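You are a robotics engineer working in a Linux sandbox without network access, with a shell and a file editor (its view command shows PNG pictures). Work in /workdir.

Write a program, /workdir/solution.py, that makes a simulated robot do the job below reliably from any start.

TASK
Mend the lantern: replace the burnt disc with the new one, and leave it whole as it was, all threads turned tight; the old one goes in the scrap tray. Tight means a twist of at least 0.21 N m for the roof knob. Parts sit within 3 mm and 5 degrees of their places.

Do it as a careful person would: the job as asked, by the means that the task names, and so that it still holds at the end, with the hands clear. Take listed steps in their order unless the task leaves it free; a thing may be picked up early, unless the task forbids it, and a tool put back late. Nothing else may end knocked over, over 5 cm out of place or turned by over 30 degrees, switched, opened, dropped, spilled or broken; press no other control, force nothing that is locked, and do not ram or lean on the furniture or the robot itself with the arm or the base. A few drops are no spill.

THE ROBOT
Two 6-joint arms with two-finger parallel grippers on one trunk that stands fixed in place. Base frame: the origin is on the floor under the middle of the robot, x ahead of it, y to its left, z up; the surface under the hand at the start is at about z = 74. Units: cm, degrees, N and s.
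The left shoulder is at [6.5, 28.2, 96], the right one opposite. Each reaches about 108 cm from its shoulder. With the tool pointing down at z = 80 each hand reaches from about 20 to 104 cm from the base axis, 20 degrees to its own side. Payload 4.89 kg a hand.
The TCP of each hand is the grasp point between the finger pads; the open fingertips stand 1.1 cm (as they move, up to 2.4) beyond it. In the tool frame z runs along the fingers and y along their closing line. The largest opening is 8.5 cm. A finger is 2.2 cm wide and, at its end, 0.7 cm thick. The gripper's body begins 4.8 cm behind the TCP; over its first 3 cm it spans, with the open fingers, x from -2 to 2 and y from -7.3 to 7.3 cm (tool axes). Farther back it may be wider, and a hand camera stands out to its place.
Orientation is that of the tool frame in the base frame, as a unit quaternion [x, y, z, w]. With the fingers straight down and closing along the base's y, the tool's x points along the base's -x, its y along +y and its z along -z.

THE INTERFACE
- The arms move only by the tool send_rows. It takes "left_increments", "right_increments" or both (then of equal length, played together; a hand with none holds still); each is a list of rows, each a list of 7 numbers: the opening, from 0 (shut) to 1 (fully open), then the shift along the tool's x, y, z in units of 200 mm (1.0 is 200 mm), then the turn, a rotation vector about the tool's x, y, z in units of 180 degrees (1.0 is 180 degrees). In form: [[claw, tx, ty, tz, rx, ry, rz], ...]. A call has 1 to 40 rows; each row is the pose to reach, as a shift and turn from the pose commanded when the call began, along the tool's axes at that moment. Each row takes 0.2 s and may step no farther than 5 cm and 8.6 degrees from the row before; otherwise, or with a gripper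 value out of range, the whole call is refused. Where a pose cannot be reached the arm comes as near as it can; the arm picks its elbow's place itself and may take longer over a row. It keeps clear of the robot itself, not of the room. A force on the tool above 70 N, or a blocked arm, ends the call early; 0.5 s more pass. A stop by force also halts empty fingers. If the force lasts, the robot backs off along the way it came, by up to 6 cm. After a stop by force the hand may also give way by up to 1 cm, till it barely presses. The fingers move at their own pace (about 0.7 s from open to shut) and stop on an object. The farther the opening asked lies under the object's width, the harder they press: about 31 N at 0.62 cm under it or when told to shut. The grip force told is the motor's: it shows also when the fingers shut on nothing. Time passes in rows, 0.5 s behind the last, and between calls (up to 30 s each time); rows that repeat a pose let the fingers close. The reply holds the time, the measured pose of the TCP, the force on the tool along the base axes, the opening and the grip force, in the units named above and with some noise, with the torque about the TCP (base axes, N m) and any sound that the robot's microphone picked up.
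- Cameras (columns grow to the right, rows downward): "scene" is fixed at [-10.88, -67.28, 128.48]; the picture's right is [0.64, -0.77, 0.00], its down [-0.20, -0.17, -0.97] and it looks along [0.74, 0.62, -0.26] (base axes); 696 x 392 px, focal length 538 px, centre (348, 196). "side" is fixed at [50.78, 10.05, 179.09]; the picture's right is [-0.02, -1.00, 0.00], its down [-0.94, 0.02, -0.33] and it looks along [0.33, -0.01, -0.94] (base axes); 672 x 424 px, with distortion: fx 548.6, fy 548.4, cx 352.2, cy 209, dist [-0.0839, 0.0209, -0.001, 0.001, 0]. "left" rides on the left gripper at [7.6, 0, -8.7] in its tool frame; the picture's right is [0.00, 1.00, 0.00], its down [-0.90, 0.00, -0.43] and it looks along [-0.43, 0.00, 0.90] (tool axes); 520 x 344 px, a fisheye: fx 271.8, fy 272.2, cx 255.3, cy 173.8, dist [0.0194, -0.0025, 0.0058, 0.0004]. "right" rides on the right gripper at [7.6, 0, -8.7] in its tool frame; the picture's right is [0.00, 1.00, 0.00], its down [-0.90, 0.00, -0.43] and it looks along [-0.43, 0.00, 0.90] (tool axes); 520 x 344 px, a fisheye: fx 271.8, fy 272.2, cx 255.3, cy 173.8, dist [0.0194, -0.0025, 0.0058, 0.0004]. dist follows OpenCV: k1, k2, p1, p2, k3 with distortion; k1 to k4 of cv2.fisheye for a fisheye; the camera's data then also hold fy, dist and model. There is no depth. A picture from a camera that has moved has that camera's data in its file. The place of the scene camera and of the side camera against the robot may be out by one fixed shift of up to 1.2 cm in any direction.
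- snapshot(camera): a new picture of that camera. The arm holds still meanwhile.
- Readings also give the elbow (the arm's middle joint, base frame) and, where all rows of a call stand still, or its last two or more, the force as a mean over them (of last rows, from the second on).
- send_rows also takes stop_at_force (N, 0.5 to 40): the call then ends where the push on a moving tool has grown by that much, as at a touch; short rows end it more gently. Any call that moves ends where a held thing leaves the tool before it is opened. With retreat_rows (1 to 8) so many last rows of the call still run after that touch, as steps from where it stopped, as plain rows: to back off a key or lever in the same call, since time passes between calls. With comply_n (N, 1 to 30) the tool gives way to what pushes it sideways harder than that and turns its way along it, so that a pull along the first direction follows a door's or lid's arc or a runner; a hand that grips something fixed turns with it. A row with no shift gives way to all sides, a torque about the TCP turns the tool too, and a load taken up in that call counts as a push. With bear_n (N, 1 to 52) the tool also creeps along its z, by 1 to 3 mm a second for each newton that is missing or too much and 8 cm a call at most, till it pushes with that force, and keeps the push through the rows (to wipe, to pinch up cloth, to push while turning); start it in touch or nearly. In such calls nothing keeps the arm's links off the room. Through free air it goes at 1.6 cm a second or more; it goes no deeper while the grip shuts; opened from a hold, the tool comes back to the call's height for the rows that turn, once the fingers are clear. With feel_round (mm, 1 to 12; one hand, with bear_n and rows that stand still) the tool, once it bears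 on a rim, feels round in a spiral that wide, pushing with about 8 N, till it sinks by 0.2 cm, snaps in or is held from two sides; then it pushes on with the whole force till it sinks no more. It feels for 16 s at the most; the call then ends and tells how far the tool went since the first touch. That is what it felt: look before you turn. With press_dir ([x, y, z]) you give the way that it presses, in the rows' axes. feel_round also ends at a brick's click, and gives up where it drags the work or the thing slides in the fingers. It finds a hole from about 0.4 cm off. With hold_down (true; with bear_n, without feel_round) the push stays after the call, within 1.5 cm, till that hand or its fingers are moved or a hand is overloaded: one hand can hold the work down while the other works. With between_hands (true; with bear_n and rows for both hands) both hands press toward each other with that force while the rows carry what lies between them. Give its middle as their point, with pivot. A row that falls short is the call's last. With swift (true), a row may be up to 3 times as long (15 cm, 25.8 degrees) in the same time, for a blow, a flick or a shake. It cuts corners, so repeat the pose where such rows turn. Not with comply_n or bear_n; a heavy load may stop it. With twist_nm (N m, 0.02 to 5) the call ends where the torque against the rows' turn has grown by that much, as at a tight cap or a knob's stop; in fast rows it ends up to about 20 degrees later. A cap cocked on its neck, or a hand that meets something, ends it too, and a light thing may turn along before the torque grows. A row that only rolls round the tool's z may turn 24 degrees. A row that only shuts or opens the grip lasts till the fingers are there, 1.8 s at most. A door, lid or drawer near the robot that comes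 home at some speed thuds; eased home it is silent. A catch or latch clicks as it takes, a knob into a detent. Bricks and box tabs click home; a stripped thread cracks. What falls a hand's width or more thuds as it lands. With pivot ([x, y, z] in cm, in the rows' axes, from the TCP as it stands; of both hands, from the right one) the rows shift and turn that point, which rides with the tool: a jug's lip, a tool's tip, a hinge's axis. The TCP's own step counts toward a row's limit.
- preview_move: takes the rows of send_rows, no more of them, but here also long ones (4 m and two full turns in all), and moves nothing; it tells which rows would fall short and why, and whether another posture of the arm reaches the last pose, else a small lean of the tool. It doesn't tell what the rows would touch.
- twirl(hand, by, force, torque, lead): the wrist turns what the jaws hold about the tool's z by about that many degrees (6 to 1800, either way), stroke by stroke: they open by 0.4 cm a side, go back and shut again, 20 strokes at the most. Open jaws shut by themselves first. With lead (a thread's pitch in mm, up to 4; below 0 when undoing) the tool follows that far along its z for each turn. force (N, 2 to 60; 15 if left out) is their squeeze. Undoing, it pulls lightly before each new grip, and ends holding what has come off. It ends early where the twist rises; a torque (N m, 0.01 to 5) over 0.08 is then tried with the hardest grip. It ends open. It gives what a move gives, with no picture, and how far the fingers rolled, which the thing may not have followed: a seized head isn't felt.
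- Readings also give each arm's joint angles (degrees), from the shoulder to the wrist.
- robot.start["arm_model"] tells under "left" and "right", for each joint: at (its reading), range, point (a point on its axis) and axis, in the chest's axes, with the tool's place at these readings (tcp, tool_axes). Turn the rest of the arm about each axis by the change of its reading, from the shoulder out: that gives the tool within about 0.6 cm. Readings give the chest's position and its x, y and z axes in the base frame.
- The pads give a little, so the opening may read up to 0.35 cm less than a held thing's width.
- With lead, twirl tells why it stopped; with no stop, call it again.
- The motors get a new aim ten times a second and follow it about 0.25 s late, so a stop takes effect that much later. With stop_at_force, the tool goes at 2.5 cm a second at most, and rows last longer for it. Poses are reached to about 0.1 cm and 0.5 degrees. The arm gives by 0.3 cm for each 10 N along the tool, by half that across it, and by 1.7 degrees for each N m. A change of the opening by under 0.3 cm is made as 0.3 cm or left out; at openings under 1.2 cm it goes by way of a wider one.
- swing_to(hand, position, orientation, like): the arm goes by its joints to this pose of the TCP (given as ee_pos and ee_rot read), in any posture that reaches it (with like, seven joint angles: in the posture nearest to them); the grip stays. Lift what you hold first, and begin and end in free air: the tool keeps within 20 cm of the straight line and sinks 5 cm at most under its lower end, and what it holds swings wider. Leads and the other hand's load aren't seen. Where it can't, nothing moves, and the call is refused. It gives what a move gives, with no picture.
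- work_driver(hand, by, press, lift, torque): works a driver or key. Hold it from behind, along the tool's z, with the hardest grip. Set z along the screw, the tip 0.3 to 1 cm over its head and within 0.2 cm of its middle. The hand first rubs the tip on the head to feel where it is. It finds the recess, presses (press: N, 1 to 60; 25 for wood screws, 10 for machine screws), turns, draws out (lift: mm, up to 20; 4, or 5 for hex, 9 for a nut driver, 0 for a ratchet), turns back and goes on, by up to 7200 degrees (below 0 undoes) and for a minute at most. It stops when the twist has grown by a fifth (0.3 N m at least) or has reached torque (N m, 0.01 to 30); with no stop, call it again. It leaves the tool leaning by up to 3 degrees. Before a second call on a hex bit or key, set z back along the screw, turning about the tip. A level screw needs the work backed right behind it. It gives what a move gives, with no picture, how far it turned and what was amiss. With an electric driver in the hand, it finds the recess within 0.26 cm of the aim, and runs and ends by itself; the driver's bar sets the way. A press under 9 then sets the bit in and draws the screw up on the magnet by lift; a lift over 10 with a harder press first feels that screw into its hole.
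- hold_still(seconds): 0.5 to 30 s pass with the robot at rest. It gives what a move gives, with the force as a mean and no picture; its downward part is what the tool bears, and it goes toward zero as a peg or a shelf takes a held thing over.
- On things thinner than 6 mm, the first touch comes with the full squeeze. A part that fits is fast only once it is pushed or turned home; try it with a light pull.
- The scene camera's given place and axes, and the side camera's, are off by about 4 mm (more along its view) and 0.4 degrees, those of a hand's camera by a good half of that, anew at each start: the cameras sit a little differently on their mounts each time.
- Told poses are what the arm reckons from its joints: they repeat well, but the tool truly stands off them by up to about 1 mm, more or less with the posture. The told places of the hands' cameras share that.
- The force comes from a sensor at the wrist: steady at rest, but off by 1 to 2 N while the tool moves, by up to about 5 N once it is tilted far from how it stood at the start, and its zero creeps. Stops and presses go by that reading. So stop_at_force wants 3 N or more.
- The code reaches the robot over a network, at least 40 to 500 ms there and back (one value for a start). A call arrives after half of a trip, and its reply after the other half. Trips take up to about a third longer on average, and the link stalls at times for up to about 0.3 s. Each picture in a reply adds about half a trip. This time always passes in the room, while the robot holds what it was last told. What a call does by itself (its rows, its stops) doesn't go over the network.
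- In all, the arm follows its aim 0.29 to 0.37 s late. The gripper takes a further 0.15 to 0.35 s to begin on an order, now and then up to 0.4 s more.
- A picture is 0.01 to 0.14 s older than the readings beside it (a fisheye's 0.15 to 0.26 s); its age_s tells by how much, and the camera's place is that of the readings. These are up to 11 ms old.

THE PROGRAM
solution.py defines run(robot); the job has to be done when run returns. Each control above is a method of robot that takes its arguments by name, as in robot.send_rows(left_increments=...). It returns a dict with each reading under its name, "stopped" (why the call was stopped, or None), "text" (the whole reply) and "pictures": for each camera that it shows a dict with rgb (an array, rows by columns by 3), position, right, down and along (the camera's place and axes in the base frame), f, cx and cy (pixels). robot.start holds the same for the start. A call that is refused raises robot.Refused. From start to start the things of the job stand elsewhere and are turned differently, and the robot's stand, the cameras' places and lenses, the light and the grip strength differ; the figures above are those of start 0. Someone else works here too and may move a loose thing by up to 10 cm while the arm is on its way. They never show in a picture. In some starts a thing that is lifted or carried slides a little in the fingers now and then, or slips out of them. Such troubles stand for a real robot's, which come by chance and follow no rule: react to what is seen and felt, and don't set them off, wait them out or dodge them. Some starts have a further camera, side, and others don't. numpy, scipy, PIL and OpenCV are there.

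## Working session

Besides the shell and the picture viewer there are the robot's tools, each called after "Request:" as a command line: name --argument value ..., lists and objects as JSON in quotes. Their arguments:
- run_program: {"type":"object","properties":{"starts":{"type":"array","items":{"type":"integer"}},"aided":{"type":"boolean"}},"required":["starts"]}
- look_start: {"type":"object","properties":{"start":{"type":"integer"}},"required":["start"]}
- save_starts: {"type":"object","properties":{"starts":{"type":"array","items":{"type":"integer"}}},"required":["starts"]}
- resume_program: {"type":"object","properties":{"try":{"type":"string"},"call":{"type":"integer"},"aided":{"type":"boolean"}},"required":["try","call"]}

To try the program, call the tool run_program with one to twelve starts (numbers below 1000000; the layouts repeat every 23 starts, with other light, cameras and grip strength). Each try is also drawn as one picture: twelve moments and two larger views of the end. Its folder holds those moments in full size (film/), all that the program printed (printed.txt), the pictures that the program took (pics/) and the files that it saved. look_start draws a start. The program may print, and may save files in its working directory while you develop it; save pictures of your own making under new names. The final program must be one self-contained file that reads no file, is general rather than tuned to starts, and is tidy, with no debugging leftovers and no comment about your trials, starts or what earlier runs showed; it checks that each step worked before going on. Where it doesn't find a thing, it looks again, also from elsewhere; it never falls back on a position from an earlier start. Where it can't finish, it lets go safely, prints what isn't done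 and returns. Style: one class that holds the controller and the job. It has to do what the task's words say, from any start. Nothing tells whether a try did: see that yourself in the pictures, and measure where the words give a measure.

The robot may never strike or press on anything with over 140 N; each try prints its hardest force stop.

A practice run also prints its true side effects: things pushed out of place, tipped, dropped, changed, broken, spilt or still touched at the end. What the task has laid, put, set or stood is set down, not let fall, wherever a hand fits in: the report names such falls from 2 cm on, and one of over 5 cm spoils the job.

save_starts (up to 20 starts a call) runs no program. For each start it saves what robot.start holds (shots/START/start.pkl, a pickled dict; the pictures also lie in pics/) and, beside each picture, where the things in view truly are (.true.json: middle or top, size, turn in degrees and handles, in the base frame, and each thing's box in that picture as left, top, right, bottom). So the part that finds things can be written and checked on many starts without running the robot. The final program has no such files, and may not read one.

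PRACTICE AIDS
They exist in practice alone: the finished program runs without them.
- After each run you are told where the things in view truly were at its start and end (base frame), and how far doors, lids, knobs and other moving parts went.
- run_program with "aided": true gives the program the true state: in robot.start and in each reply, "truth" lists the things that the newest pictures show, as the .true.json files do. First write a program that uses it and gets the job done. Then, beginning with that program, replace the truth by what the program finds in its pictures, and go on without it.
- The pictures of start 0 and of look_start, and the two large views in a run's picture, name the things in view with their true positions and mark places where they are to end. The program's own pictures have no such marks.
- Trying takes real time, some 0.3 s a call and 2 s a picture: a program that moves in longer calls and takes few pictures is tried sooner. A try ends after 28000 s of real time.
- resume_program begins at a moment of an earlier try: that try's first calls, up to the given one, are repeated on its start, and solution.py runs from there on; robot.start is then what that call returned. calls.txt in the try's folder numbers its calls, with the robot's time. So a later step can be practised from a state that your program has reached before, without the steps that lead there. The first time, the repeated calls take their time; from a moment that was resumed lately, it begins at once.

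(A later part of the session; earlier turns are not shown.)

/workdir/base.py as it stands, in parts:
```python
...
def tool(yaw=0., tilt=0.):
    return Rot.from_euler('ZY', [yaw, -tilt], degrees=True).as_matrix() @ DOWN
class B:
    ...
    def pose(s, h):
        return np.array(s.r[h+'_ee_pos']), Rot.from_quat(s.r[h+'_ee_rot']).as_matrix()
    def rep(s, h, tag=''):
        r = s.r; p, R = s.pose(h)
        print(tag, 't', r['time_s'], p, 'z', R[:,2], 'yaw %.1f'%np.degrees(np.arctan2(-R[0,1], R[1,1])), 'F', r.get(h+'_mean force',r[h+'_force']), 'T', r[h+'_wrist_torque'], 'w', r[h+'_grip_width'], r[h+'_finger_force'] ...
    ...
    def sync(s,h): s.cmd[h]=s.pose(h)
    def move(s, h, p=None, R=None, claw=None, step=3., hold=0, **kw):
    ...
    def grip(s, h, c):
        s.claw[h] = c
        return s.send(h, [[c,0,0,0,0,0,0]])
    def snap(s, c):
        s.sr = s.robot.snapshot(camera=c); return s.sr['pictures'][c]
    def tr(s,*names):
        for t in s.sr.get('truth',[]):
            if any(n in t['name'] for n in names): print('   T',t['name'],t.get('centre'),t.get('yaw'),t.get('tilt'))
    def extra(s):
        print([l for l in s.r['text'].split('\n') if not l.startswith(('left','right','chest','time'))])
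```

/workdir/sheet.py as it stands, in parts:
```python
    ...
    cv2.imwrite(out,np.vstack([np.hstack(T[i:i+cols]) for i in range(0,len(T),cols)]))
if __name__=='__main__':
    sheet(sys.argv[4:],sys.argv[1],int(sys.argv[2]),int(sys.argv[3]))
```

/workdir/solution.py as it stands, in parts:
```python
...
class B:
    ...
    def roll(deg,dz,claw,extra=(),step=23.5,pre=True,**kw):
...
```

```bash
cd /workdir; cut -c1-170 runs/008_start0/printed.txt | head -32
```

```text
hold t 9.6 [85.95 25.21 92.92] z [-0.002 -0.002 -1.   ] yaw 0.0 F [0.42, -0.66, 0.1] T [0.07, 0.07, 0.0] w 4.32 0.0 
hold t 10.6 [85.95 25.21 92.92] z [-0.002 -0.002 -1.   ] yaw 0.0 F [0.39, -0.72, 0.12] T [0.09, 0.09, 0.0] w 4.32 0.0 
hold t 11.7 [85.95 25.21 92.92] z [-0.002 -0.002 -1.   ] yaw 0.0 F [0.44, -0.72, 0.11] T [0.06, 0.06, 0.0] w 4.32 0.1 
zero t 12.6 [85.95 25.21 92.92] z [-0.002 -0.002 -1.   ] yaw 0.0 F [0.43, -0.7, 0.1] T [0.11, 0.1, 0.0] w 4.32 0.1 
zero t 13.6 [85.95 25.21 92.92] z [-0.002 -0.002 -1.   ] yaw 0.0 F [0.39, -0.72, 0.12] T [0.08, 0.08, -0.01] w 4.32 0.0 
zero t 14.5 [85.95 25.21 92.92] z [-0.002 -0.002 -1.   ] yaw 0.0 F [0.4, -0.72, 0.14] T [0.11, 0.08, 0.0] w 4.32 0.1 
 t 19.1 [85.96 25.2  92.92] z [-0.001  0.002 -1.   ] yaw -150.3 F [0.8, -0.4, 0.1] T [0.06, 0.14, 0.0] w 4.32 0.0 
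undo 0 t 23.8 [86.01 25.17 93.05] z [-0.002  0.001 -1.   ] yaw 149.9 F [0.34, -0.4, -4.06] T [0.07, 0.04, -0.02] w 3.07 30.9 
   back t 28.6 [86.   25.18 93.05] z [-0.003 -0.003 -1.   ] yaw -150.0 F [-0.3, -0.2, 0.7] T [0.0, -0.02, 0.01] w 4.29 0.1 
undo 1 t 33.4 [86.02 25.15 93.16] z [ 0.003 -0.003 -1.   ] yaw 150.2 F [3.6, -2.81, -1.14] T [0.1, 0.06, -0.04] w 3.2 30.8 
 t 34.5 [85.97 25.2  93.56] z [-0.007 -0.002 -1.   ] yaw 150.3 F [4.0, -1.4, -22.0] T [0.05, 0.01, -0.03] w 3.2 30.6 
   T roof knob [86.0, 25.0, 91.7] 151.0 0
down 0.35 t 37.3 [85.99 25.19 93.57] z [-0.015 -0.    -1.   ] yaw 150.3 F [-0.7, -0.6, -1.3] T [0.06, 0.08, -0.01] w 3.2 30.6 stopped in row 5 (left hand): the force on t
down 0.25 t 39.9 [85.98 25.2  93.57] z [-0.01   0.001 -1.   ] yaw 150.0 F [-5.4, 0.3, 0.2] T [0.06, 0.18, -0.01] w 3.2 30.7 stopped in row 5 (left hand): the force on the
down 0.15 t 42.5 [85.98 25.19 93.58] z [-0.008  0.002 -1.   ] yaw 149.9 F [-0.9, -0.3, 0.2] T [0.05, 0.04, -0.03] w 3.2 30.7 stopped in row 4 (left hand): the force on th
down 0 t 45.6 [85.97 25.19 93.58] z [-0.002  0.001 -1.   ] yaw 149.9 F [-1.2, 0.0, -1.8] T [0.07, 0.05, -0.02] w 3.2 31.4 stopped in row 7 (left hand): the force on the t
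   T roof knob [86.0, 25.0, 91.7] 150.0 0
do 0 t 52.8 [85.96 25.11 93.46] z [-0.001 -0.002 -1.   ] yaw -150.1 F [-3.98, -0.87, 3.66] T [0.09, 0.06, 0.03] w 3.2 30.4 
[]
pull t 54.1 [85.96 25.11 93.46] z [-0.001 -0.002 -1.   ] yaw -150.1 F [-0.46, -0.45, 0.55] T [0.11, 0.02, -0.01] w 3.2 31.1 
   T roof knob [86.0, 25.0, 91.6] -150.0 0
   back t 58.9 [85.99 25.14 93.22] z [ 0.001  0.002 -1.   ] yaw 150.0 F [0.6, -0.4, 0.9] T [0.05, 0.09, 0.0] w 4.21 0.1 
do 1 t 64.2 [86.01 25.15 93.13] z [-0.002  0.001 -1.   ] yaw -150.0 F [0.3, -0.51, 0.68] T [-0.18, -0.13, -0.04] w 2.96 31.1 
[]
   back t 68.2 [86.01 25.14 93.13] z [-0.004 -0.001 -1.   ] yaw 149.9 F [-0.1, -0.5, 0.1] T [0.06, 0.01, 0.0] w 4.32 0.1 
do 2 t 69.7 [86.02 25.15 93.14] z [-0.002  0.001 -1.   ] yaw 148.3 F [0.0, -0.2, 0.6] T [0.07, 0.07, -0.1] w 3.17 31.0 stopped in row 3 (left hand): the torque grew by th
['stopped in row 3 (left hand): the torque grew by the amount asked; the commanded pose is now the measured one']
   T roof knob [86.0, 25.0, 91.5] -84.0 0
tight t 71.7 [86.02 25.15 93.14] z [-0.002  0.001 -1.   ] yaw 145.8 F [-0.11, -0.56, 0.38] T [-0.13, 0.18, 0.09] w 3.17 31.0 
tight t 73.7 [86.02 25.15 93.13] z [-0.003 -0.001 -1.   ] yaw 143.0 F [-0.02, -0.6, 0.16] T [0.27, -0.22, 0.12] w 3.17 30.9 
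tight t 75.6 [86.02 25.15 93.13] z [-0.003 -0.001 -1.   ] yaw 140.2 F [0.26, -0.19, 1.09] T [-0.15, 0.28, 0.11] w 3.17 31.2 
tight t 77.5 [86.02 25.15 93.13] z [-0.003 -0.001 -1.   ] yaw 137.2 F [0.19, -0.35, 0.94] T [-0.15, 0.28, 0.13] w 3.17 31.0 
```

```bash
cd /workdir; grep -n "69.7" runs/008_start0/calls.txt; cat > e1.py <<'E'
def run(robot):
    b = B(robot); L='left'
    b.r=robot.twirl(hand=L,by=360,force=30,lead=1.25,torque=0.3); b.rep(L); b.extra(); b.snap(L); b.tr('knob')
    b.sync(L)
    b.move(L,None,tool(120),claw=0.55)
    b.grip(L,0); b.rep(L,'grip')
    for i in range(22):
        p,R=b.cmd[L]
        b.move(L,None,Rot.from_euler('z',-5,degrees=True).as_matrix()@R,hold=1)
        T=[b.r['left_wrist_torque'][2]]
        ex=[l for l in b.r['text'].split('\n') if not l.startswith(('left','right','chest','time'))]
        for k in range(3):
            b.r=robot.hold_still(seconds=0.5); T.append(b.r['left_wrist_torque'][2])
        p,R=b.pose(L)
        print('yaw %.1f'%np.degrees(np.arctan2(-R[0,1], R[1,1])),T,b.r['left_wrist_torque'][:2],b.r['left_grip_width'],ex)
        if i%3==2: b.snap(L); b.tr('knob')
E
cat base.py e1.py > solution.py
```

```text
38:38 69.7 s send_rows
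```

Request:
resume_program --try "008_start0" --call 37 --aided true

```text
start 0: the program ran to its end; ended at 185 s after 99 calls; force stops 0; side effects: ln knob is still touched; picture: runs/009_start0/film.png
truly, at the start (base frame, cm): new disc middle [83.5, 6.6, 74.9], turned -160.0 degrees; large louvre middle [86.0, 25.0, 81.1], turned -90.0 degrees; medium louvre middle [86.0, 25.0, 83.7], turned -90.0 degrees; small louvre middle [86.0, 25.0, 86.3], turned -90.0 degrees; lantern globe middle [86.0, 25.0, 83.0], turned -90.0 degrees; lantern roof middle [86.0, 25.0, 89.1], turned -90.0 degrees; roof knob middle [86.0, 25.0, 91.5], turned -90.0 degrees; burnt disc middle [86.0, 25.0, 78.9], turned -90.0 degrees; scrap tray top [91.0, -13.5, 74.4], turned -90.0 degrees
truly, at the end (base frame, cm): new disc middle [83.5, 6.6, 74.9], turned -160.0 degrees; large louvre middle [86.0, 25.0, 81.1], turned -90.0 degrees; medium louvre middle [86.0, 25.0, 83.7], turned -90.0 degrees; small louvre middle [86.0, 25.0, 86.3], turned -90.0 degrees; lantern globe middle [86.0, 25.0, 83.0], turned -90.0 degrees; lantern roof middle [86.0, 25.0, 89.1], turned -90.0 degrees; roof knob middle [86.0, 25.0, 91.5], turned -132.0 degrees; burnt disc middle [86.0, 25.0, 78.9], turned -90.0 degrees; scrap tray top [91.0, -13.5, 74.4], turned -90.0 degrees; lantern leaflet middle [114.0, 8.8, 87.3], turned -94.0 degrees; scrap tray middle [91.0, -13.5, 76.7], turned -90.0 degrees
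 t 82.6 [86.04 25.12 93.15] z [-0.002  0.001 -1.   ] yaw 121.4 F [0.38, -0.34, 0.37] T [0.05, 0.07, 0.0] w 4.81 0.1 the twist at the wrist rose to the torque asked for
['fingers rolled: 17.0', 'strokes: 2', 'stopped: the twist at the wrist rose to the torque asked for']
   T roof knob [86.0, 25.0, 91.5] -119.0 0
grip t 85.7 [86.04 25.12 93.15] z [-0.002  0.001 -1.   ] yaw 120.6 F [-0.05, -0.22, 0.53] T [0.05, -0.22, 0.11] w 3.07 30.8 
yaw 115.6 [0.46, 0.27, 0.26, 0.2] [-0.05, 0.34] 3.07 []
yaw 110.7 [0.44, 0.27, 0.22, 0.17] [-0.01, 0.23] 3.17 []
yaw 105.5 [0.37, 0.21, 0.18, 0.16] [0.1, -0.23] 3.17 []
   T roof knob [86.0, 25.0, 91.5] -125.0 0
yaw 100.6 [0.28, 0.14, 0.11, 0.1] [0.03, -0.07] 3.2 []
yaw 95.4 [0.06, 0.02, 0.0, -0.04] [0.11, -0.18] 3.17 []
yaw 90.2 [0.12, 0.1, -0.07, -0.09] [-0.01, 0.12] 3.12 []
   T roof knob [86.0, 25.0, 91.5] -125.0 0
yaw 84.9 [-0.01, -0.1, -0.2, -0.19] [0.1, -0.23] 3.07 []
yaw 80.0 [-0.18, -0.21, -0.2, -0.23] [0.06, -0.37] 2.96 []
yaw 75.7 [0.61, 0.35, 0.32, 0.3] [0.15, 0.32] 2.96 []
   T roof knob [86.0, 25.0, 91.5] -126.0 0
yaw 70.9 [0.61, 0.5, 0.38, 0.34] [0.17, 0.25] 2.99 []
yaw 65.7 [0.5, 0.28, 0.31, 0.27] [0.09, 0.1] 3.07 []
yaw 60.7 [0.48, 0.41, 0.28, 0.2] [0.01, 0.13] 3.12 []
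   T roof knob [86.0, 25.0, 91.5] -130.0 0
yaw 55.5 [0.42, 0.29, 0.24, 0.14] [-0.21, -0.28] 3.17 []
yaw 50.6 [0.3, 0.16, 0.09, 0.04] [-0.11, -0.23] 3.2 []
yaw 45.3 [0.22, 0.15, 0.09, -0.05] [-0.1, -0.18] 3.2 []
   T roof knob [86.0, 25.0, 91.5] -131.0 0
yaw 40.2 [0.14, 0.03, -0.1, -0.04] [0.04, 0.23] 3.17 []
yaw 35.0 [0.03, -0.16, -0.1, -0.15] [0.12, 0.08] 3.07 []
yaw 29.9 [-0.1, -0.19, -0.22, -0.25] [-0.01, -0.18] 2.99 []
   T roof knob [86.0, 25.0, 91.5] -130.0 0
yaw 25.9 [0.58, 0.5, 0.34, 0.26] [0.43, 0.08] 2.96 []
yaw 20.9 [0.54, 0.39, 0.33, 0.31] [-0.22, -0.01] 3.04 []
yaw 15.7 [0.48, 0.18, 0.28, 0.12] [0.3, 0.02] 3.12 []
   T roof knob [86.0, 25.0, 91.5] -132.0 0
yaw 10.7 [0.29, 0.31, 0.1, 0.13] [0.25, 0.1] 3.17 []
```

```bash
cd /workdir; cat > vis.py <<'E'
from types import SimpleNamespace

import cv2
import numpy as np
from scipy.optimize import least_squares
from scipy.spatial.transform import Rotation

UP = np.array([0.0, 0.0, 1.0])


def make_view(picture):
    """A picture with its camera: place, axes (rows: right, down, along) and lens."""
    axes = Rotation.from_matrix([picture["right"], picture["down"], picture["along"]]).as_matrix()
    rgb = np.asarray(picture["rgb"])[:, :, :3].astype(np.float32)
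    return SimpleNamespace(
        rgb=rgb, clear=np.ones(rgb.shape[:2], np.float32), place=np.array(picture["position"], float), axes=axes,
        focal=np.array([picture["f"], picture.get("fy", picture["f"])]),
        centre=np.array([picture["cx"], picture["cy"]]),
        dist=np.array(picture.get("dist", [0.0] * 5), float), fisheye=picture.get("model") == "fisheye")


def remounted(view, error):
    """The view with its camera shifted (cm) and turned (degrees) along its own axes."""
    moved = SimpleNamespace(**vars(view))
    moved.place = view.place + error[:3] @ view.axes
    moved.axes = Rotation.from_rotvec(error[3:], degrees=True).as_matrix() @ view.axes
    return moved


def project(view, points):
    """Pixels of points of the base frame."""
    local = (np.asarray(points, float) - view.place) @ view.axes.T
    k = view.dist
    if view.fisheye:
        off = np.hypot(local[..., 0], local[..., 1]) + 1e-9
        angle = np.arctan2(off, local[..., 2])
        sq = angle * angle
        flat = local[..., :2] * (angle * (1 + sq * (k[0] + sq * (k[1] + sq * (k[2] + sq * k[3])))) / off)[..., None]
    else:
        x, y = (local[..., i] / np.maximum(local[..., 2], 1e-3) for i in (0, 1))
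        sq = np.minimum(x * x + y * y, 2.0)
        gain = 1 + sq * (k[0] + sq * (k[1] + sq * k[4]))
        flat = np.stack([x * gain + 2 * k[2] * x * y + k[3] * (sq + 2 * x * x),
                         y * gain + 2 * k[3] * x * y + k[2] * (sq + 2 * y * y)], -1)
    return flat * view.focal + view.centre


def sample(image, pixels, method=cv2.INTER_LINEAR):
    """Values of an image at a two-dimensional array of pixels; zero outside of it."""
    pixels = np.clip(pixels, -1e3, 1e4).astype(np.float32)
    return cv2.remap(image, pixels[..., 0], pixels[..., 1], method)
E
cat > dims.py <<'E'
from vis import *
import json,glob,sys
np.set_printoptions(precision=3,suppress=True,linewidth=160)
def load(png):
    d=json.load(open(png[:-4]+'.json')); d['rgb']=cv2.imread(png)[:,:,::-1].copy(); return make_view(d)
def circ(c,r,h,a): return np.array(c)+np.stack([r*np.cos(a),r*np.sin(a),h+0*a],-1)
def edges(v,c,r,h,a,W):
    uv=project(v,circ(c,r,h,a)); t=project(v,circ(c,r,h,a+0.01))-uv; t/=np.linalg.norm(t,axis=1)[:,None]; n=np.stack([t[:,1],-t[:,0]],1)
    s=np.arange(-W-.5,W+.51,0.25)
    pr=sample(cv2.GaussianBlur(v.rgb,(0,0),0.6),uv[:,None]+s[None,:,None]*n[:,None],cv2.INTER_CUBIC)
    g=np.linalg.norm(pr[:,4:]-pr[:,:-4],axis=2); i=g.argmax(1); ok=(i>0)&(i<g.shape[1]-1)&(g.max(1)>6)&(uv[:,0]>6)&(uv[:,0]<514)&(uv[:,1]>6)&(uv[:,1]<338)
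    return uv+s[2:-2][i][:,None]*n,n,ok
if __name__=='__main__':
    fs=[f for d in ('003','004','005','006') for f in sorted(glob.glob(f'runs/{d}_start0/pics/*left.png'))]
    V=[]
    for f in fs:
        v=load(f); uv=project(v,circ([83.5,6.6,74],6.1,0,np.linspace(0,6.28,20)))
        if uv[:,0].min()>5 and uv[:,1].min()>5 and uv[:,1].max()<195 and uv[:,0].max()<515: V.append(v)
    print(len(V))
    x=np.array([0,0,0,0,0,0,83.5,6.6,74,6.1,0.45,1.8])
    a=np.linspace(0,2*np.pi,48,endpoint=False)
    for W in (5,3,2,1.5):
        O=[]
        for v in V:
            w=remounted(v,x[:6]); c=x[6:9]
            near=(np.cos(a)*(w.place[0]-c[0])+np.sin(a)*(w.place[1]-c[1]))>6.1
            h=np.where(near,0,0.3)
            O.append((v,h,edges(w,c,x[9],h,a,W),edges(w,c,x[10],x[11],a[::3],min(W,2))))
        def res(x):
            o=[]
            for v,h,(e,n,ok),(e2,n2,ok2) in O:
                w=remounted(v,x[:6])
                o.append(((project(w,circ(x[6:9],x[9],h,a))-e)*n).sum(1)[ok])
                if W<=2: o.append(((project(w,circ(x[6:9],x[10],x[11],a[::3]))-e2)*n2).sum(1)[ok2])
            return np.concatenate(o)
        r=least_squares(res,x,loss='cauchy',f_scale=0.4); x=r.x; print(x,np.median(abs(r.fun)))
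    np.save('err0.npy',x[:6])
E
python3 dims.py
```

```text
18
[-0.011  0.78  -1.253 -0.218  0.104  0.344 83.584  6.513 75.22   6.11   0.45   1.8  ] 0.2422202939770603
[-0.009  0.785 -1.205 -0.259  0.103  0.365 83.59   6.527 75.203  6.105  0.45   1.8  ] 0.2492213415669483
[-0.023  0.813 -1.449 -0.106  0.081  0.364 83.598  6.526 75.441  6.108  0.414  1.716] 0.23359446765471295
[-0.021  0.934 -1.664 -0.143  0.089  0.353 83.591  6.524 75.678  6.108  0.419  1.715] 0.2396800286532934
```

```bash
cd /workdir; sed -i 's/return np.concatenate(o)/return np.concatenate(o+[np.full(50,(x[8]-74)*20)])/' dims.py; python3 dims.py
cat > dims2.py <<'E'
from dims import *
err=np.load('err0.npy')
def V(*names): return [remounted(load(f'runs/{n.split(":")[0]}_start0/pics/{n.split(":")[1]}_left.png'),err) for n in names]
def draw(v,items,box,k=5):
    x0,y0,x1,y1=box
    im=cv2.resize(v.rgb[y0:y1,x0:x1,::-1].astype(np.uint8),None,fx=k,fy=k,interpolation=cv2.INTER_CUBIC)
    for c,r,h in items:
        for u in project(v,circ(c,r,h,np.linspace(0,6.28,60 if r>2 else 16))):
            cv2.circle(im,tuple(np.round(((u-[x0,y0]+.5)*k-.5)*16).astype(int)),20,(0,0,255),-1,cv2.LINE_AA,4)
    return im
def fit(vs,c,r,h,side='all',free='rh',Ws=(3,2,1.5),tag=''):
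    a=np.linspace(0,2*np.pi,96,endpoint=False); x=np.array([*c,r,h],float)
    idx=[{'x':0,'y':1,'r':3,'h':4}[k] for k in free]
    for W in Ws:
        O=[]
        for v in vs:
            e,n,ok=edges(v,x[:3],x[3],x[4],a,W)
            near=(np.cos(a)*(v.place[0]-x[0])+np.sin(a)*(v.place[1]-x[1]))>x[3]
            if side=='near': ok&=near
            if side=='far': ok&=~near
            O.append((v,e,n,ok))
        def res(p):
            y=x.copy(); y[idx]=p
            return np.concatenate([((project(v,circ(y[:3],y[3],y[4],a))-e)*n).sum(1)[ok] for v,e,n,ok in O])
        s=least_squares(res,x[idx],loss='cauchy',f_scale=0.3); x[idx]=s.x
    print(tag,x,np.median(abs(s.fun)).round(2)); return x
if __name__=='__main__':
    C=[86.01,25.0,74]
    vs=V('003:002','003:004','003:007','003:009','004:023','004:025','004:027','005:042')
    fit(vs,C,7.4,14.1,free='xyrh',tag='roof')
    fit(vs[:4],C,1.57,17.8,free='xyrh',tag='knob')
    vs=V('006:171','006:173','006:175','006:179')
    fit(vs,C,6.4,4.8,free='xyrh',tag='base in')
    fit(vs,C,6.9,4.8,free='xyrh',tag='base out')
    vs=V('005:064','005:066','005:069','005:071')
    fit(vs,C,6.2,13.8,free='xyrh',tag='globe out')
    for nm,f,R,z in (('small',['093','095'],3.5,11),('med',['112','115'],4.4,8.4),('large',['132','134'],5.3,5.8),('disc',['151','154'],6.1,4)):
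        vs=V(*['006:'+k for k in f])
        fit(vs,C,R,z+0.2,free='xyrh',tag=nm); fit(vs,C,1.25,z+(2.6 if R<6 else 1.8),free='xyrh',tag=' hub')
    C=[86.01,25.0,74]
    a=draw(V('003:009')[0],[(C,1.57,17.8),(C,1.57,16.4),(C,1.2,17.8),(C,1.5,15),(C,1.5,16.4)],(200,160,320,280),5)
    b=draw(V('006:171')[0],[(C,6.4,4.8),(C,6.9,4.8),(C,6.4,4),(C,.4,17.4),(C,.4,4),(C,.4,15.8)],(170,0,350,150),4)
    c=draw(V('006:095')[0],[(C,3.5,11),(C,3.5,11.2),(C,1.2,13.6),(C,1.2,12),(C,4.4,8.6),(C,.4,17.4)],(170,50,350,250),3)
    cv2.imwrite('v/a.png',np.hstack([a,b,c]))
E
python3 dims2.py
```

```text
18
[-0.012  0.26  -0.185 -0.219  0.107  0.341 83.577  6.487 74.     6.117  0.45   1.8  ] 0.21395018494948703
[-0.014  0.238 -0.191 -0.178  0.105  0.34  83.578  6.487 74.     6.118  0.45   1.8  ] 0.24456596710111175
[-0.027  0.201 -0.215 -0.102  0.07   0.403 83.602  6.478 74.     6.121  0.414  1.719] 0.2379475217317037
[-0.027  0.227 -0.197 -0.155  0.084  0.365 83.591  6.486 74.     6.119  0.418  1.721] 0.24079563923923097
roof [86.128 25.068 74.     7.347 14.112] 0.41
knob [86.078 25.151 74.     1.584 17.846] 0.3
base in [86.107 25.102 74.     6.462  4.374] 0.29
base out [85.959 25.087 74.     6.801  4.933] 0.27
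globe out [85.833 24.95  74.     6.046 14.103] 0.46
small [85.775 25.168 74.     3.443 11.432] 0.36
 hub [85.763 25.104 74.     1.19  13.852] 0.23
med [85.924 25.138 74.     4.379  8.729] 0.3
 hub [85.906 25.133 74.     1.199 11.144] 0.24
large [85.885 25.136 74.     5.264  6.132] 0.26
 hub [85.869 25.098 74.     1.203  8.536] 0.26
disc [85.894 25.088 74.     6.117  4.401] 0.23
 hub [85.931 25.104 74.     1.325  5.907] 0.29
```

View /workdir/v/a.png

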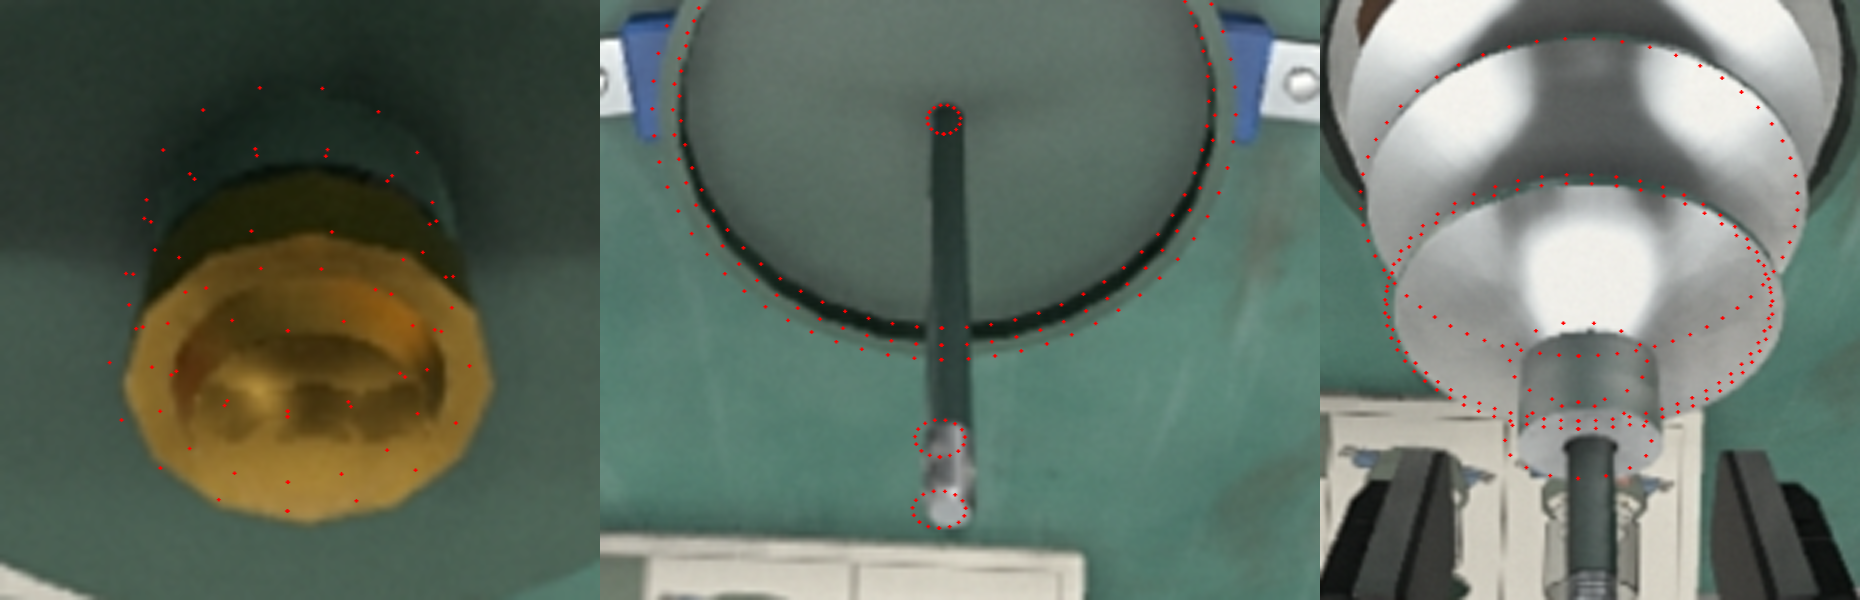

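```bash
cd /workdir; cat > g1.py <<'E'
from dims import *
import pickle
T=[]
for s,h in ((1,'left'),(8,'left'),(16,'right')):
    st=pickle.load(open(f'shots/{s}/start.pkl','rb')); v=make_view(st['pictures']['scene'])
    p=np.array(st[h+'_ee_pos']); R=Rotation.from_quat(st[h+'_ee_rot']).as_matrix()
    X,Z=np.meshgrid(np.arange(-14,14,0.05),np.arange(-26,4,0.05))
    im=sample(v.rgb,project(v,p+np.stack([X,0*X,Z],-1)@R.T),cv2.INTER_CUBIC)
    im=(255*(np.clip(im,0,255)/255)**0.6).astype(np.uint8)[:,:,::-1].copy()
    for x in range(-12,14,2):
        for z in range(-24,4,2): cv2.circle(im,(int((x+14)*20),int((z+26)*20)),3 if x==0 or z==0 else 1,(0,255,255),-1)
    for th in (30,36,42):
        t=np.radians(th); cv2.line(im,(int(14.5*20),int(28.37*20)),(int((14.5-12.6*np.sin(t))*20),int((28.37-12.6*np.cos(t))*20)),(0,0,255),1)
    T.append(im)
cv2.imwrite('v/a.png',np.hstack(T))
E
python3 g1.py
```

```text
(no output)
```

View /workdir/v/a.png

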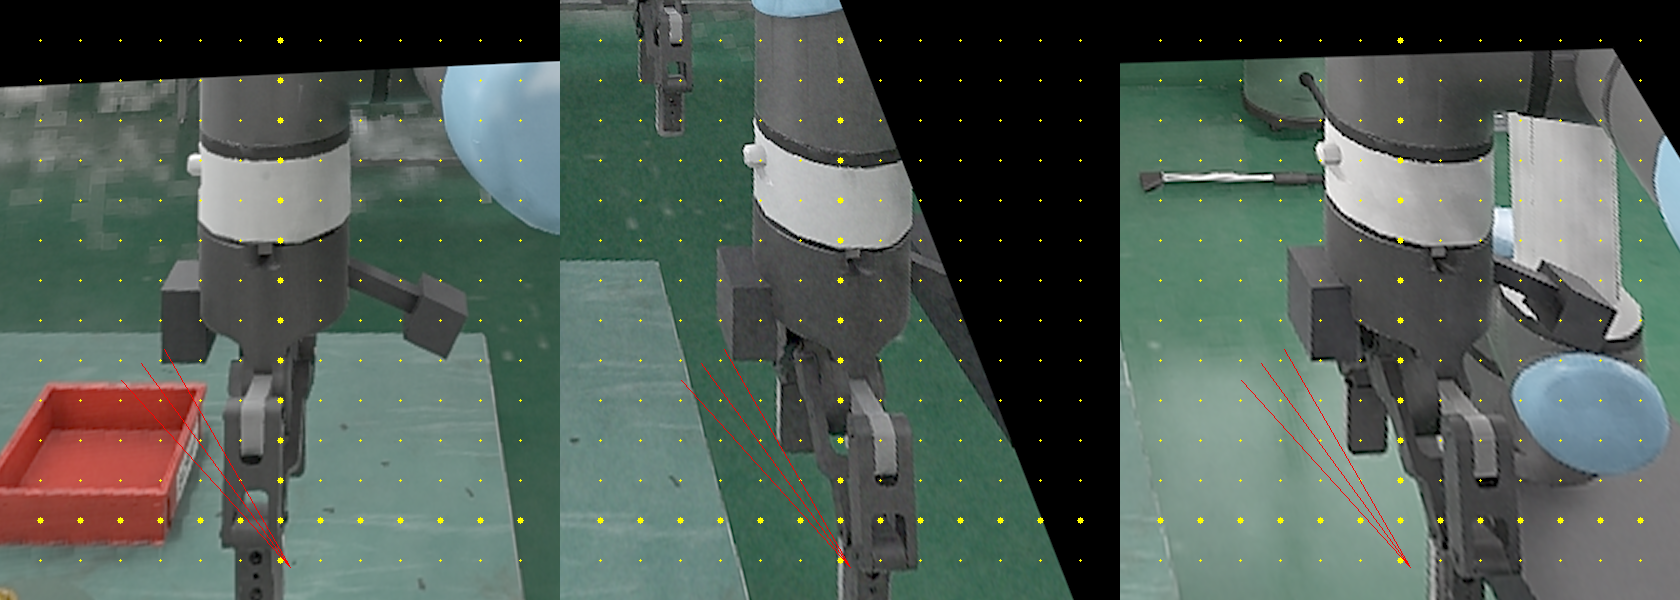

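```bash
cd /workdir; mkdir -p src; cat > src/a_vision.py <<'E'
"""Mend the path lantern: take it apart, swap the burnt disc for the new one, rebuild it.

The left hand works on the lantern and parks its parts on the bench; the right hand serves the
scrap tray and fetches what the left one cannot reach. All parts are round, so they are found by
fitting their circular edges in the hand cameras' pictures. Units: cm, degrees, N, N m.
"""
from itertools import product
from types import SimpleNamespace

import cv2
import numpy as np
from scipy.optimize import least_squares
from scipy.spatial.transform import Rotation

UP = np.array([0.0, 0.0, 1.0])
BENCH = 74.0

# The lantern's base and the tray; heights are over the bench.
ROD_TOP = 17.4
PITCH = 0.125
TRAY_SIDE, TRAY_TOP, TRAY_FLOOR = 17.8, 5.3, 0.4

# The hand: the fingertips' distance beyond the TCP, a finger's half width, the largest opening.
TIP, PAD, OPEN = 2.38, 1.1, 8.5


def describe(name, kind, radius, height, seat, width, shoulder, lean, edges):
    """A round part.

    seat: its foot's height in the lantern; width: what the jaws span; shoulder: the lowest height
    that a fingertip may reach; lean: the tool's slant that keeps the hand off the rod; edges:
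    circles (radius, height, side, weight), seen on the side near to (1) or far from (-1) the
    camera or all round (0).
    """
    return SimpleNamespace(name=name, kind=kind, radius=radius, height=height, seat=seat, width=width,
                           shoulder=shoulder, lean=lean, edges=edges, place=None, home=None, mounted=True)


def lantern_parts():
    """The lantern's parts from the top down, and the new disc."""
    def louvre(size, radius, seat):
        return describe(size + " louvre", "louvre", radius, 2.6, seat, 2.4, 1.05, 28,
                        [(radius, 0.25, 0, 1.0), (1.2, 2.6, 0, 0.3), (0.45, 2.6, 0, 0.2)])

    def disc(state):
        return describe(state + " disc", state, 6.1, 1.8, 4.0, 2.6, 0.3, 37,
                        [(6.1, 0.0, 1, 1.0), (6.1, 0.3, -1, 1.0), (1.3, 1.8, 0, 0.15), (0.45, 1.8, 0, 0.15)])

    return [
        describe("knob", "knob", 1.6, 2.2, 16.4, 3.1, 0.05, 0, [(1.57, 1.4, 0, 1.0), (1.57, 0.0, 1, 0.4)]),
        describe("roof", "roof", 7.4, 2.6, 13.8, 3.0, 1.25, 0,
                 [(7.4, 0.0, 1, 0.5), (7.4, 0.3, 0, 1.0), (1.5, 2.6, 0, 0.25), (0.45, 2.6, 0, 0.15)]),
        describe("globe", "globe", 6.2, 9.5, 4.3, 0.42, 7.3, 0,
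                 [(6.2, 9.5, 0, 1.0), (5.9, 9.5, 0, 1.0), (6.2, 0.0, 1, 0.5), (5.9, 0.0, -1, 0.5)]),
        louvre("small", 3.5, 11.0), louvre("medium", 4.4, 8.4), louvre("large", 5.3, 5.8),
        disc("burnt"), disc("new")]


def make_view(picture):
    """A hand camera's picture with the camera's place, axes (rows: right, down, along) and lens."""
    rgb = np.asarray(picture["rgb"])[:, :, :3].astype(np.float32)
    smooth = cv2.GaussianBlur(rgb, (0, 0), 0.9)
    dx, dy = (cv2.Sobel(smooth, cv2.CV_32F, *order) / 8 for order in ((1, 0), (0, 1)))
    xx, yy, xy = (dx * dx).sum(2), (dy * dy).sum(2), (dx * dy).sum(2)
    grain = max(float(np.percentile(xx + yy, 40)), 0.5)
    greenish = (rgb[..., 1] > 1.12 * rgb[..., 0]) & (rgb[..., 1] > 50)
    return SimpleNamespace(
        rgb=cv2.GaussianBlur(rgb, (0, 0), 0.6), clear=np.ones(rgb.shape[:2], np.float32), grain=grain,
        slant=np.dstack([xx - yy, 2 * xy]) / (xx + yy + 4 * grain)[..., None],
        bench=np.median(rgb[greenish] if greenish.any() else rgb.reshape(-1, 3), axis=0),
        place=np.array(picture["position"], float),
        axes=Rotation.from_matrix([picture["right"], picture["down"], picture["along"]]).as_matrix(),
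        focal=np.array([picture["f"], picture.get("fy", picture["f"])]),
        centre=np.array([picture["cx"], picture["cy"]]),
        dist=np.array(picture.get("dist", [0.0] * 5), float), fisheye=picture.get("model") == "fisheye")


def remounted(view, error):
    """The view with its camera shifted and turned along the camera's own axes."""
    moved = SimpleNamespace(**vars(view))
    moved.place = view.place + error[:3] @ view.axes
    moved.axes = Rotation.from_rotvec(error[3:], degrees=True).as_matrix() @ view.axes
    return moved


def project(view, points):
    """The pixels that show points of the base frame."""
    local = (np.asarray(points, float) - view.place) @ view.axes.T
    k = view.dist
    if view.fisheye:
        off = np.hypot(local[..., 0], local[..., 1]) + 1e-9
        angle = np.arctan2(off, local[..., 2])
        sq = angle * angle
        bent = angle * (1 + sq * (k[0] + sq * (k[1] + sq * (k[2] + sq * k[3]))))
        flat = local[..., :2] * (bent / off)[..., None]
    else:
        x, y = (local[..., i] / np.maximum(local[..., 2], 1e-3) for i in (0, 1))
        sq = np.minimum(x * x + y * y, 2.0)
        gain = 1 + sq * (k[0] + sq * (k[1] + sq * k[4]))
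        flat = np.stack([x * gain + 2 * k[2] * x * y + k[3] * (sq + 2 * x * x),
                         y * gain + 2 * k[3] * x * y + k[2] * (sq + 2 * y * y)], -1)
    return flat * view.focal + view.centre


def sample(image, pixels, method=cv2.INTER_LINEAR):
    """An image's values at a table of pixels; zero outside of the image."""
    pixels = np.clip(pixels, -1e3, 1e4).astype(np.float32)
    return cv2.remap(image, pixels[..., 0], pixels[..., 1], method)


def hide_fingers(view, place, axes, opening):
    """Marks the picture's border and the hand's own fingers as not to be read."""
    inner, tip = opening / 2, TIP - 1.3 * (opening / OPEN) ** 3
    boxes = [(1.2, inner - 0.05, inner + 0.9, tip - 4.0, tip + 0.1),
             (1.2, inner - 0.05, inner + 1.6, tip - 4.0, tip - 1.4),
             (1.9, inner - 0.05, inner + 2.6, -7.0, tip - 3.6)]
    shapes = [[(x, side * y, z) for x, y, z in product((-half, half), (y0, y1), (z0, z1))]
              for side in (-1, 1) for half, y0, y1, z0, z1 in boxes]
    shapes += [[(x, side * y, z) for x in (-2, 2) for y, z in ((inner + 2.4, tip - 3.6), (7.6, -6.5), (inner, -7))]
               for side in (-1, 1)]
    shapes.append(list(product((-2.2, 2.2), (-4, 0, 4), (-4.8, -7))))
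    hidden = np.zeros(view.clear.shape, np.uint8)
    for shape in shapes:
        corners = project(view, place + np.array(shape) @ axes.T)
        cv2.fillConvexPoly(hidden, cv2.convexHull(np.round(corners).astype(np.int32)), 1)
    hidden[[0, -1]] = hidden[:, [0, -1]] = 1
    view.clear = 1 - cv2.dilate(hidden, np.ones((7, 7), np.uint8)).astype(np.float32)


def upright(tilt):
    """The axes of a part that is tipped about the base's x and y."""
    return Rotation.from_rotvec([tilt[0], tilt[1], 0.0], degrees=True).as_matrix()


def outline(edges, count):
    """Points on a part's edges in its own frame, with outward directions, sides and weights."""
    points, outward, sides, weights = [], [], [], []
    for radius, height, side, weight in edges:
        n = int(count * np.clip(np.sqrt(radius / 5), 0.25, 1))
        angle = (np.arange(n) + 0.5) * 2 * np.pi / n
        outward.append(np.stack([np.cos(angle), np.sin(angle), np.zeros(n)], 1))
        points.append(outward[-1] * radius + height * UP)
        sides.append(np.full(n, side))
        weights.append(np.full(n, weight / n))
    return [np.concatenate(column) for column in (points, outward, sides, weights)]


def trace(view, shape, places, tilt):
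    """For a part at each of the places: its edges' pixels, their normals, and weights as due and as seen."""
    points, outward, sides, weights = shape
    axes = upright(tilt)
    points, outward = places[:, None] + points @ axes.T, outward @ axes.T
    pixels = project(view, points)
    tangent = project(view, points + 0.05 * np.cross(axes[:, 2], outward)) - pixels
    normal = tangent[..., ::-1] * [1, -1] / (np.linalg.norm(tangent, axis=-1, keepdims=True) + 1e-9)
    due = weights * (sides * ((view.place - points) * outward).sum(-1) >= 0)
    return pixels, normal, due, due * (sample(view.clear, pixels) > 0.5)


def match(view, edges, places, tilt=(0, 0)):
    """How well the picture's edges follow the part's, at each of the places: 1 at best."""
    shape, places, scores = outline(edges, 40), np.atleast_2d(places), []
    for first in range(0, len(places), 4000):
        pixels, normal, due, seen = trace(view, shape, places[first:first + 4000], tilt)
        slant = sample(view.slant, pixels)
        nx, ny = normal[..., 0], normal[..., 1]
        agreement = slant[..., 0] * (nx * nx - ny * ny) + slant[..., 1] * 2 * nx * ny
        scores.append((agreement * seen).sum(1) / np.maximum(seen.sum(1), 0.65 * due.sum(1)))
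    return np.concatenate(scores)


def edge_points(view, shape, place, tilt, window):
    """The picture's edges within so many pixels of the part's: pixels, normals and weights."""
    pixels, normal, _, seen = (item[0] for item in trace(view, shape, place[None], tilt))
    steps = np.arange(-window - 0.5, window + 0.51, 0.25)
    profile = sample(view.rgb, pixels[:, None] + steps[:, None] * normal[:, None], cv2.INTER_CUBIC)
    rise, steps = np.linalg.norm(profile[:, 4:] - profile[:, :-4], axis=2), steps[2:-2]
    peak = np.zeros_like(rise)
    peak[:, 1:-1] = rise[:, 1:-1] * (rise[:, 1:-1] >= np.maximum(rise[:, :-2], rise[:, 2:]))
    best = (np.sqrt(peak) * np.exp(-0.5 * (steps / window) ** 2)).argmax(1)
    strength = peak[np.arange(len(best)), best] ** 2
    trust = (seen > 0) * strength / (strength + 12 * view.grain)
    return pixels + steps[best, None] * normal, normal, np.sqrt(trust)


def fit(views, edges, start, spread, windows=(4, 2.5, 1.5, 1.5)):
    """Fits a part's place (3), its tilt (2) and the camera's mounting error (6) to the views.

    spread tells how far each of these may plausibly lie from its start; 0 holds it fixed.
    """
    shape = outline(edges, 90)
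    start, spread = (np.pad(np.array(values, float), (0, 11 - len(values))) for values in (start, spread))
    free, state = spread > 0, start.copy()
    for window in windows:
        found = [edge_points(remounted(view, state[5:]), shape, state[:3], state[3:5], window) for view in views]

        def misfit(values):
            state[free] = values
            points = state[:3] + shape[0] @ upright(state[3:5]).T
            gaps = np.concatenate([((project(remounted(view, state[5:]), points) - pixels) * normal).sum(1)
                                   for view, (pixels, normal, _) in zip(views, found)])
            soft = np.sign(gaps) * np.sqrt(np.log1p((gaps / (0.3 * window)) ** 2)) * 0.3 * window
            return np.concatenate([soft * np.concatenate([trust for _, _, trust in found]),
                                   (values - start[free]) / spread[free]])

        state[free] = least_squares(misfit, state[free], method="lm", xtol=1e-5).x
    return state


def ring(place, radii, height, count=48):
    """Points on level circles about a place: a row for each radius."""
    angle = np.arange(count) * 2 * np.pi / count
    around = np.stack([np.cos(angle), np.sin(angle), np.zeros(count)], 1)
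    return place + np.array(radii)[:, None, None] * around + height * UP


def colour_fits(view, part, place):
    """Whether the face at this place has the part's colour."""
    height = {"knob": 1.4, "globe": 0.0}.get(part.kind, 0.4)
    pixels = project(view, ring(place, part.radius * np.linspace(0.5, 0.9, 5), height))
    colours = sample(view.rgb, pixels)[sample(view.clear, pixels) > 0.5]
    if len(colours) < 60:
        return False
    red, green, blue = colours.T + 1
    grey = np.ptp(colours, axis=1) < 0.2 * colours.max(1)
    pale = np.mean(grey & (red > 1.45 * view.bench[0]))
    brown = np.mean((red > 1.3 * green) & (green > 1.1 * blue))
    gold = np.mean((red > 0.98 * green) & (green > 1.35 * blue))
    return {"knob": gold > 0.5, "roof": pale < 0.3, "globe": part.mounted or pale < 0.4,
            "louvre": np.mean(grey) > 0.4, "burnt": brown > 0.03 and pale > 0.1,
            "new": brown <= 0.03 and pale > 0.6}[part.kind]


def grid(centre, span, step):
    """A square of level places about a centre."""
    ticks = np.arange(-round(span / step), round(span / step) + 1) * step
    return centre + np.stack(np.meshgrid(ticks, ticks, [0.0], indexing="ij"), -1)[:, :, 0]


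def search(view, part, centre, span, others=()):
    """The place of an upright part within span of the centre and clear of the others, or None."""
    step = float(np.clip(np.linalg.norm(view.place - centre) / 110, 0.1, 0.4))
    places = grid(centre, span, step)
    places = places[sample(np.ones_like(view.clear), project(view, places)) > 0]
    for place, radius in others:
        places = places[np.linalg.norm(places[:, :2] - place[:2], axis=1) > radius]
    scores = match(view, part.edges, places) if len(places) else np.zeros(1)
    for _ in range(6):
        if scores.max() < 0.3:
            break
        guess = places[scores.argmax()]
        scores[np.linalg.norm(places - guess, axis=1) < 1.5] = 0
        place = fit([view], part.edges, guess, [0.5, 0.5, 0.15], (2.5, 1.5, 1.5))[:3]
        if match(view, part.edges, place)[0] > 0.42 and colour_fits(view, part, place):
            return place
    return None


def find_tray(view):
    """The red tray's middle on the bench and the points along its walls, or None."""
    red, green, blue = np.moveaxis(view.rgb, 2, 0)
    count, labels, stats, _ = cv2.connectedComponentsWithStats(
        ((red > 1.9 * green) & (red > 1.7 * blue) & (red > 40)).astype(np.uint8))
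    if count < 2:
        return None
    blob = cv2.findNonZero((labels == 1 + stats[1:, cv2.CC_STAT_AREA].argmax()).astype(np.uint8))
    shape = cv2.fillConvexPoly(np.zeros_like(view.clear), cv2.convexHull(blob), 1.0)
    places = grid(np.array([view.place[0] + 15, view.place[1], BENCH]), 50, 0.2)
    inside = np.logical_and(*(sample(shape, project(view, places + z * UP)) > 0.5 for z in (0.5, TRAY_TOP)))
    if inside.sum() < 100:
        return None
    box = cv2.minAreaRect(places[inside][:, :2].astype(np.float32))
    if np.abs(np.array(box[1]) - TRAY_SIDE).max() > 1.3:
        return None
    corners = cv2.boxPoints(box)
    walls = [a + (b - a) * t for a, b in zip(corners, np.roll(corners, 1, 0)) for t in np.arange(0, 1, 1 / 8)]
    return SimpleNamespace(place=np.array([*box[0], BENCH]), walls=np.array(walls))


def bare_bench(view, places):
    """For a table of places: where the picture shows the bench's own green, and where it shows anything."""
    pixels = project(view, places)
    colours = sample(cv2.medianBlur(view.rgb.astype(np.uint8), 9), pixels).astype(float) + 1
    hue = np.abs(colours / colours.sum(-1, keepdims=True) - view.bench / view.bench.sum()).sum(-1)
    light = colours.sum(-1) / view.bench.sum()
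    seen = sample(view.clear, pixels) > 0.5
    return seen & (hue < 0.11) & (light > 0.62) & (light < 1.5), seen
E
cat > t1.py <<'E'
import sys,json,glob,time
sys.path.insert(0,'src')
from a_vision import *
np.set_printoptions(precision=2,suppress=True,linewidth=160)
MOUNT=np.array([[0,1,0],[-0.9029,0,-0.43],[-0.43,0,0.9029]])
def load(png,w=8.5,err=np.zeros(6)):
    d=json.load(open(png[:-4]+'.json')); d['rgb']=cv2.imread(png)[:,:,::-1].copy(); v=make_view(d)
    R=v.axes.T@MOUNT; p=v.place-R@[7.55,-0.02,-8.58]
    v=remounted(v,err); hide_fingers(v,p,R,w); return v
def show(v,items=(),k=1):
    im=v.rgb[:,:,::-1].copy(); im[v.clear<.5]+=[50,0,30]; im=cv2.resize(np.clip(im,0,255).astype(np.uint8),None,fx=k,fy=k)
    for edges,place,tilt in items:
        px,_,due,seen=trace(v,outline(edges,40),np.array([place]),tilt)
        for u in px[0][seen[0]>0]: cv2.circle(im,tuple(np.round(((u+.5)*k-.5)*16).astype(int)),14,(0,0,255),-1,cv2.LINE_AA,4)
    return im
if __name__=='__main__':
    err=np.load('err0.npy'); P=lantern_parts(); T=[]
    for f,w in (('006:175',8.5),('006:179',8.5),('006:090',8.5),('006:088',8.5),('006:173',4.3),('006:129',4.3),('006:167',4.3),('006:086',2.2),('005:060',4.3)):
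        v=load(f'runs/{f[:3]}_start0/pics/{f[4:]}_left.png',w,err); it=[]; t=time.time()
        for p in P:
            p.mounted=False
            pl=search(v,p,np.array([75,v.place[1],74.]),35)
            if pl is not None: print(f,p.name,pl,match(v,p.edges,pl)); it.append((p.edges,pl,(0,0)))
        tr=find_tray(v); print('  tray',tr and tr.place,time.time()-t,v.grain)
        T.append(show(v,it))
    cv2.imwrite('v/a.png',np.vstack([np.hstack(T[i:i+3]) for i in (0,3,6)]))
E
python3 t1.py
```

```text
006:175 roof [85.79 47.83 74.03] [0.9]
006:175 globe [80.56 47.21 73.94] [0.66]
006:175 small louvre [71.88 59.85 74.03] [0.93]
006:175 medium louvre [59.92 49.82 74.05] [0.84]
006:175 large louvre [69.91 32.89 74.05] [0.91]
006:175 burnt disc [66.05  9.61 74.05] [0.94]
  tray None 4.247345924377441 2.2434678077697754
006:179 knob [69.86 44.77 73.96] [0.88]
006:179 roof [85.66 47.79 74.01] [0.79]
006:179 globe [79.98 39.99 73.9 ] [0.57]
006:179 small louvre [65.79 10.03 74.02] [0.45]
006:179 medium louvre [59.8  49.85 73.99] [0.87]
006:179 large louvre [69.78 32.95 74.  ] [0.96]
006:179 burnt disc [65.91  9.85 74.16] [0.96]
006:179 new disc [83.53  6.6  73.99] [0.93]
  tray [ 91.43 -13.84  74.  ] 4.3645994663238525 2.266857385635376
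006:090 knob [70.04 44.7  74.02] [0.94]
006:090 roof [85.89 47.9  74.06] [0.91]
006:090 globe [85.85 65.98 73.93] [0.79]
  tray None 4.409271717071533 1.2591789960861206
006:088 knob [70.05 44.65 74.  ] [0.62]
006:088 roof [86.02 47.91 74.12] [0.92]
006:088 globe [85.87 65.95 74.02] [0.84]
  tray None 4.810749530792236 1.2213873863220215
006:173 knob [69.9  44.84 74.01] [0.56]
006:173 roof [85.8  47.87 74.05] [0.89]
006:173 globe [87.3  -4.92 74.01] [0.44]
006:173 small louvre [71.84 59.89 74.03] [0.82]
006:173 large louvre [83.43  7.11 74.  ] [0.45]
006:173 new disc [83.55  6.56 74.06] [0.95]
  tray [ 91.43 -12.14  74.  ] 5.096161127090454 1.8338899612426758
006:129 roof [86.06 48.01 74.01] [0.65]
006:129 small louvre [71.85 59.91 74.09] [0.82]
006:129 medium louvre [60.02 50.   74.08] [0.98]
  tray None 7.2944276332855225 1.1780306100845337
006:167 roof [96.26  9.65 74.04] [0.58]
006:167 small louvre [106.64  17.44  73.95] [0.57]
006:167 medium louvre [81.92  6.92 73.89] [0.58]
006:167 large louvre [69.81 33.02 74.01] [0.84]
006:167 burnt disc [65.98  9.96 74.07] [0.97]
006:167 new disc [83.51  6.73 74.02] [0.87]
  tray None 9.05745005607605 1.4478024244308472
006:086 globe [85.85 65.97 74.09] [0.86]
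  tray None 6.849205732345581 1.0867139101028442
005:060 roof [85.98 47.96 74.11] [0.89]
  tray None 9.108814239501953 0.977499783039093
```

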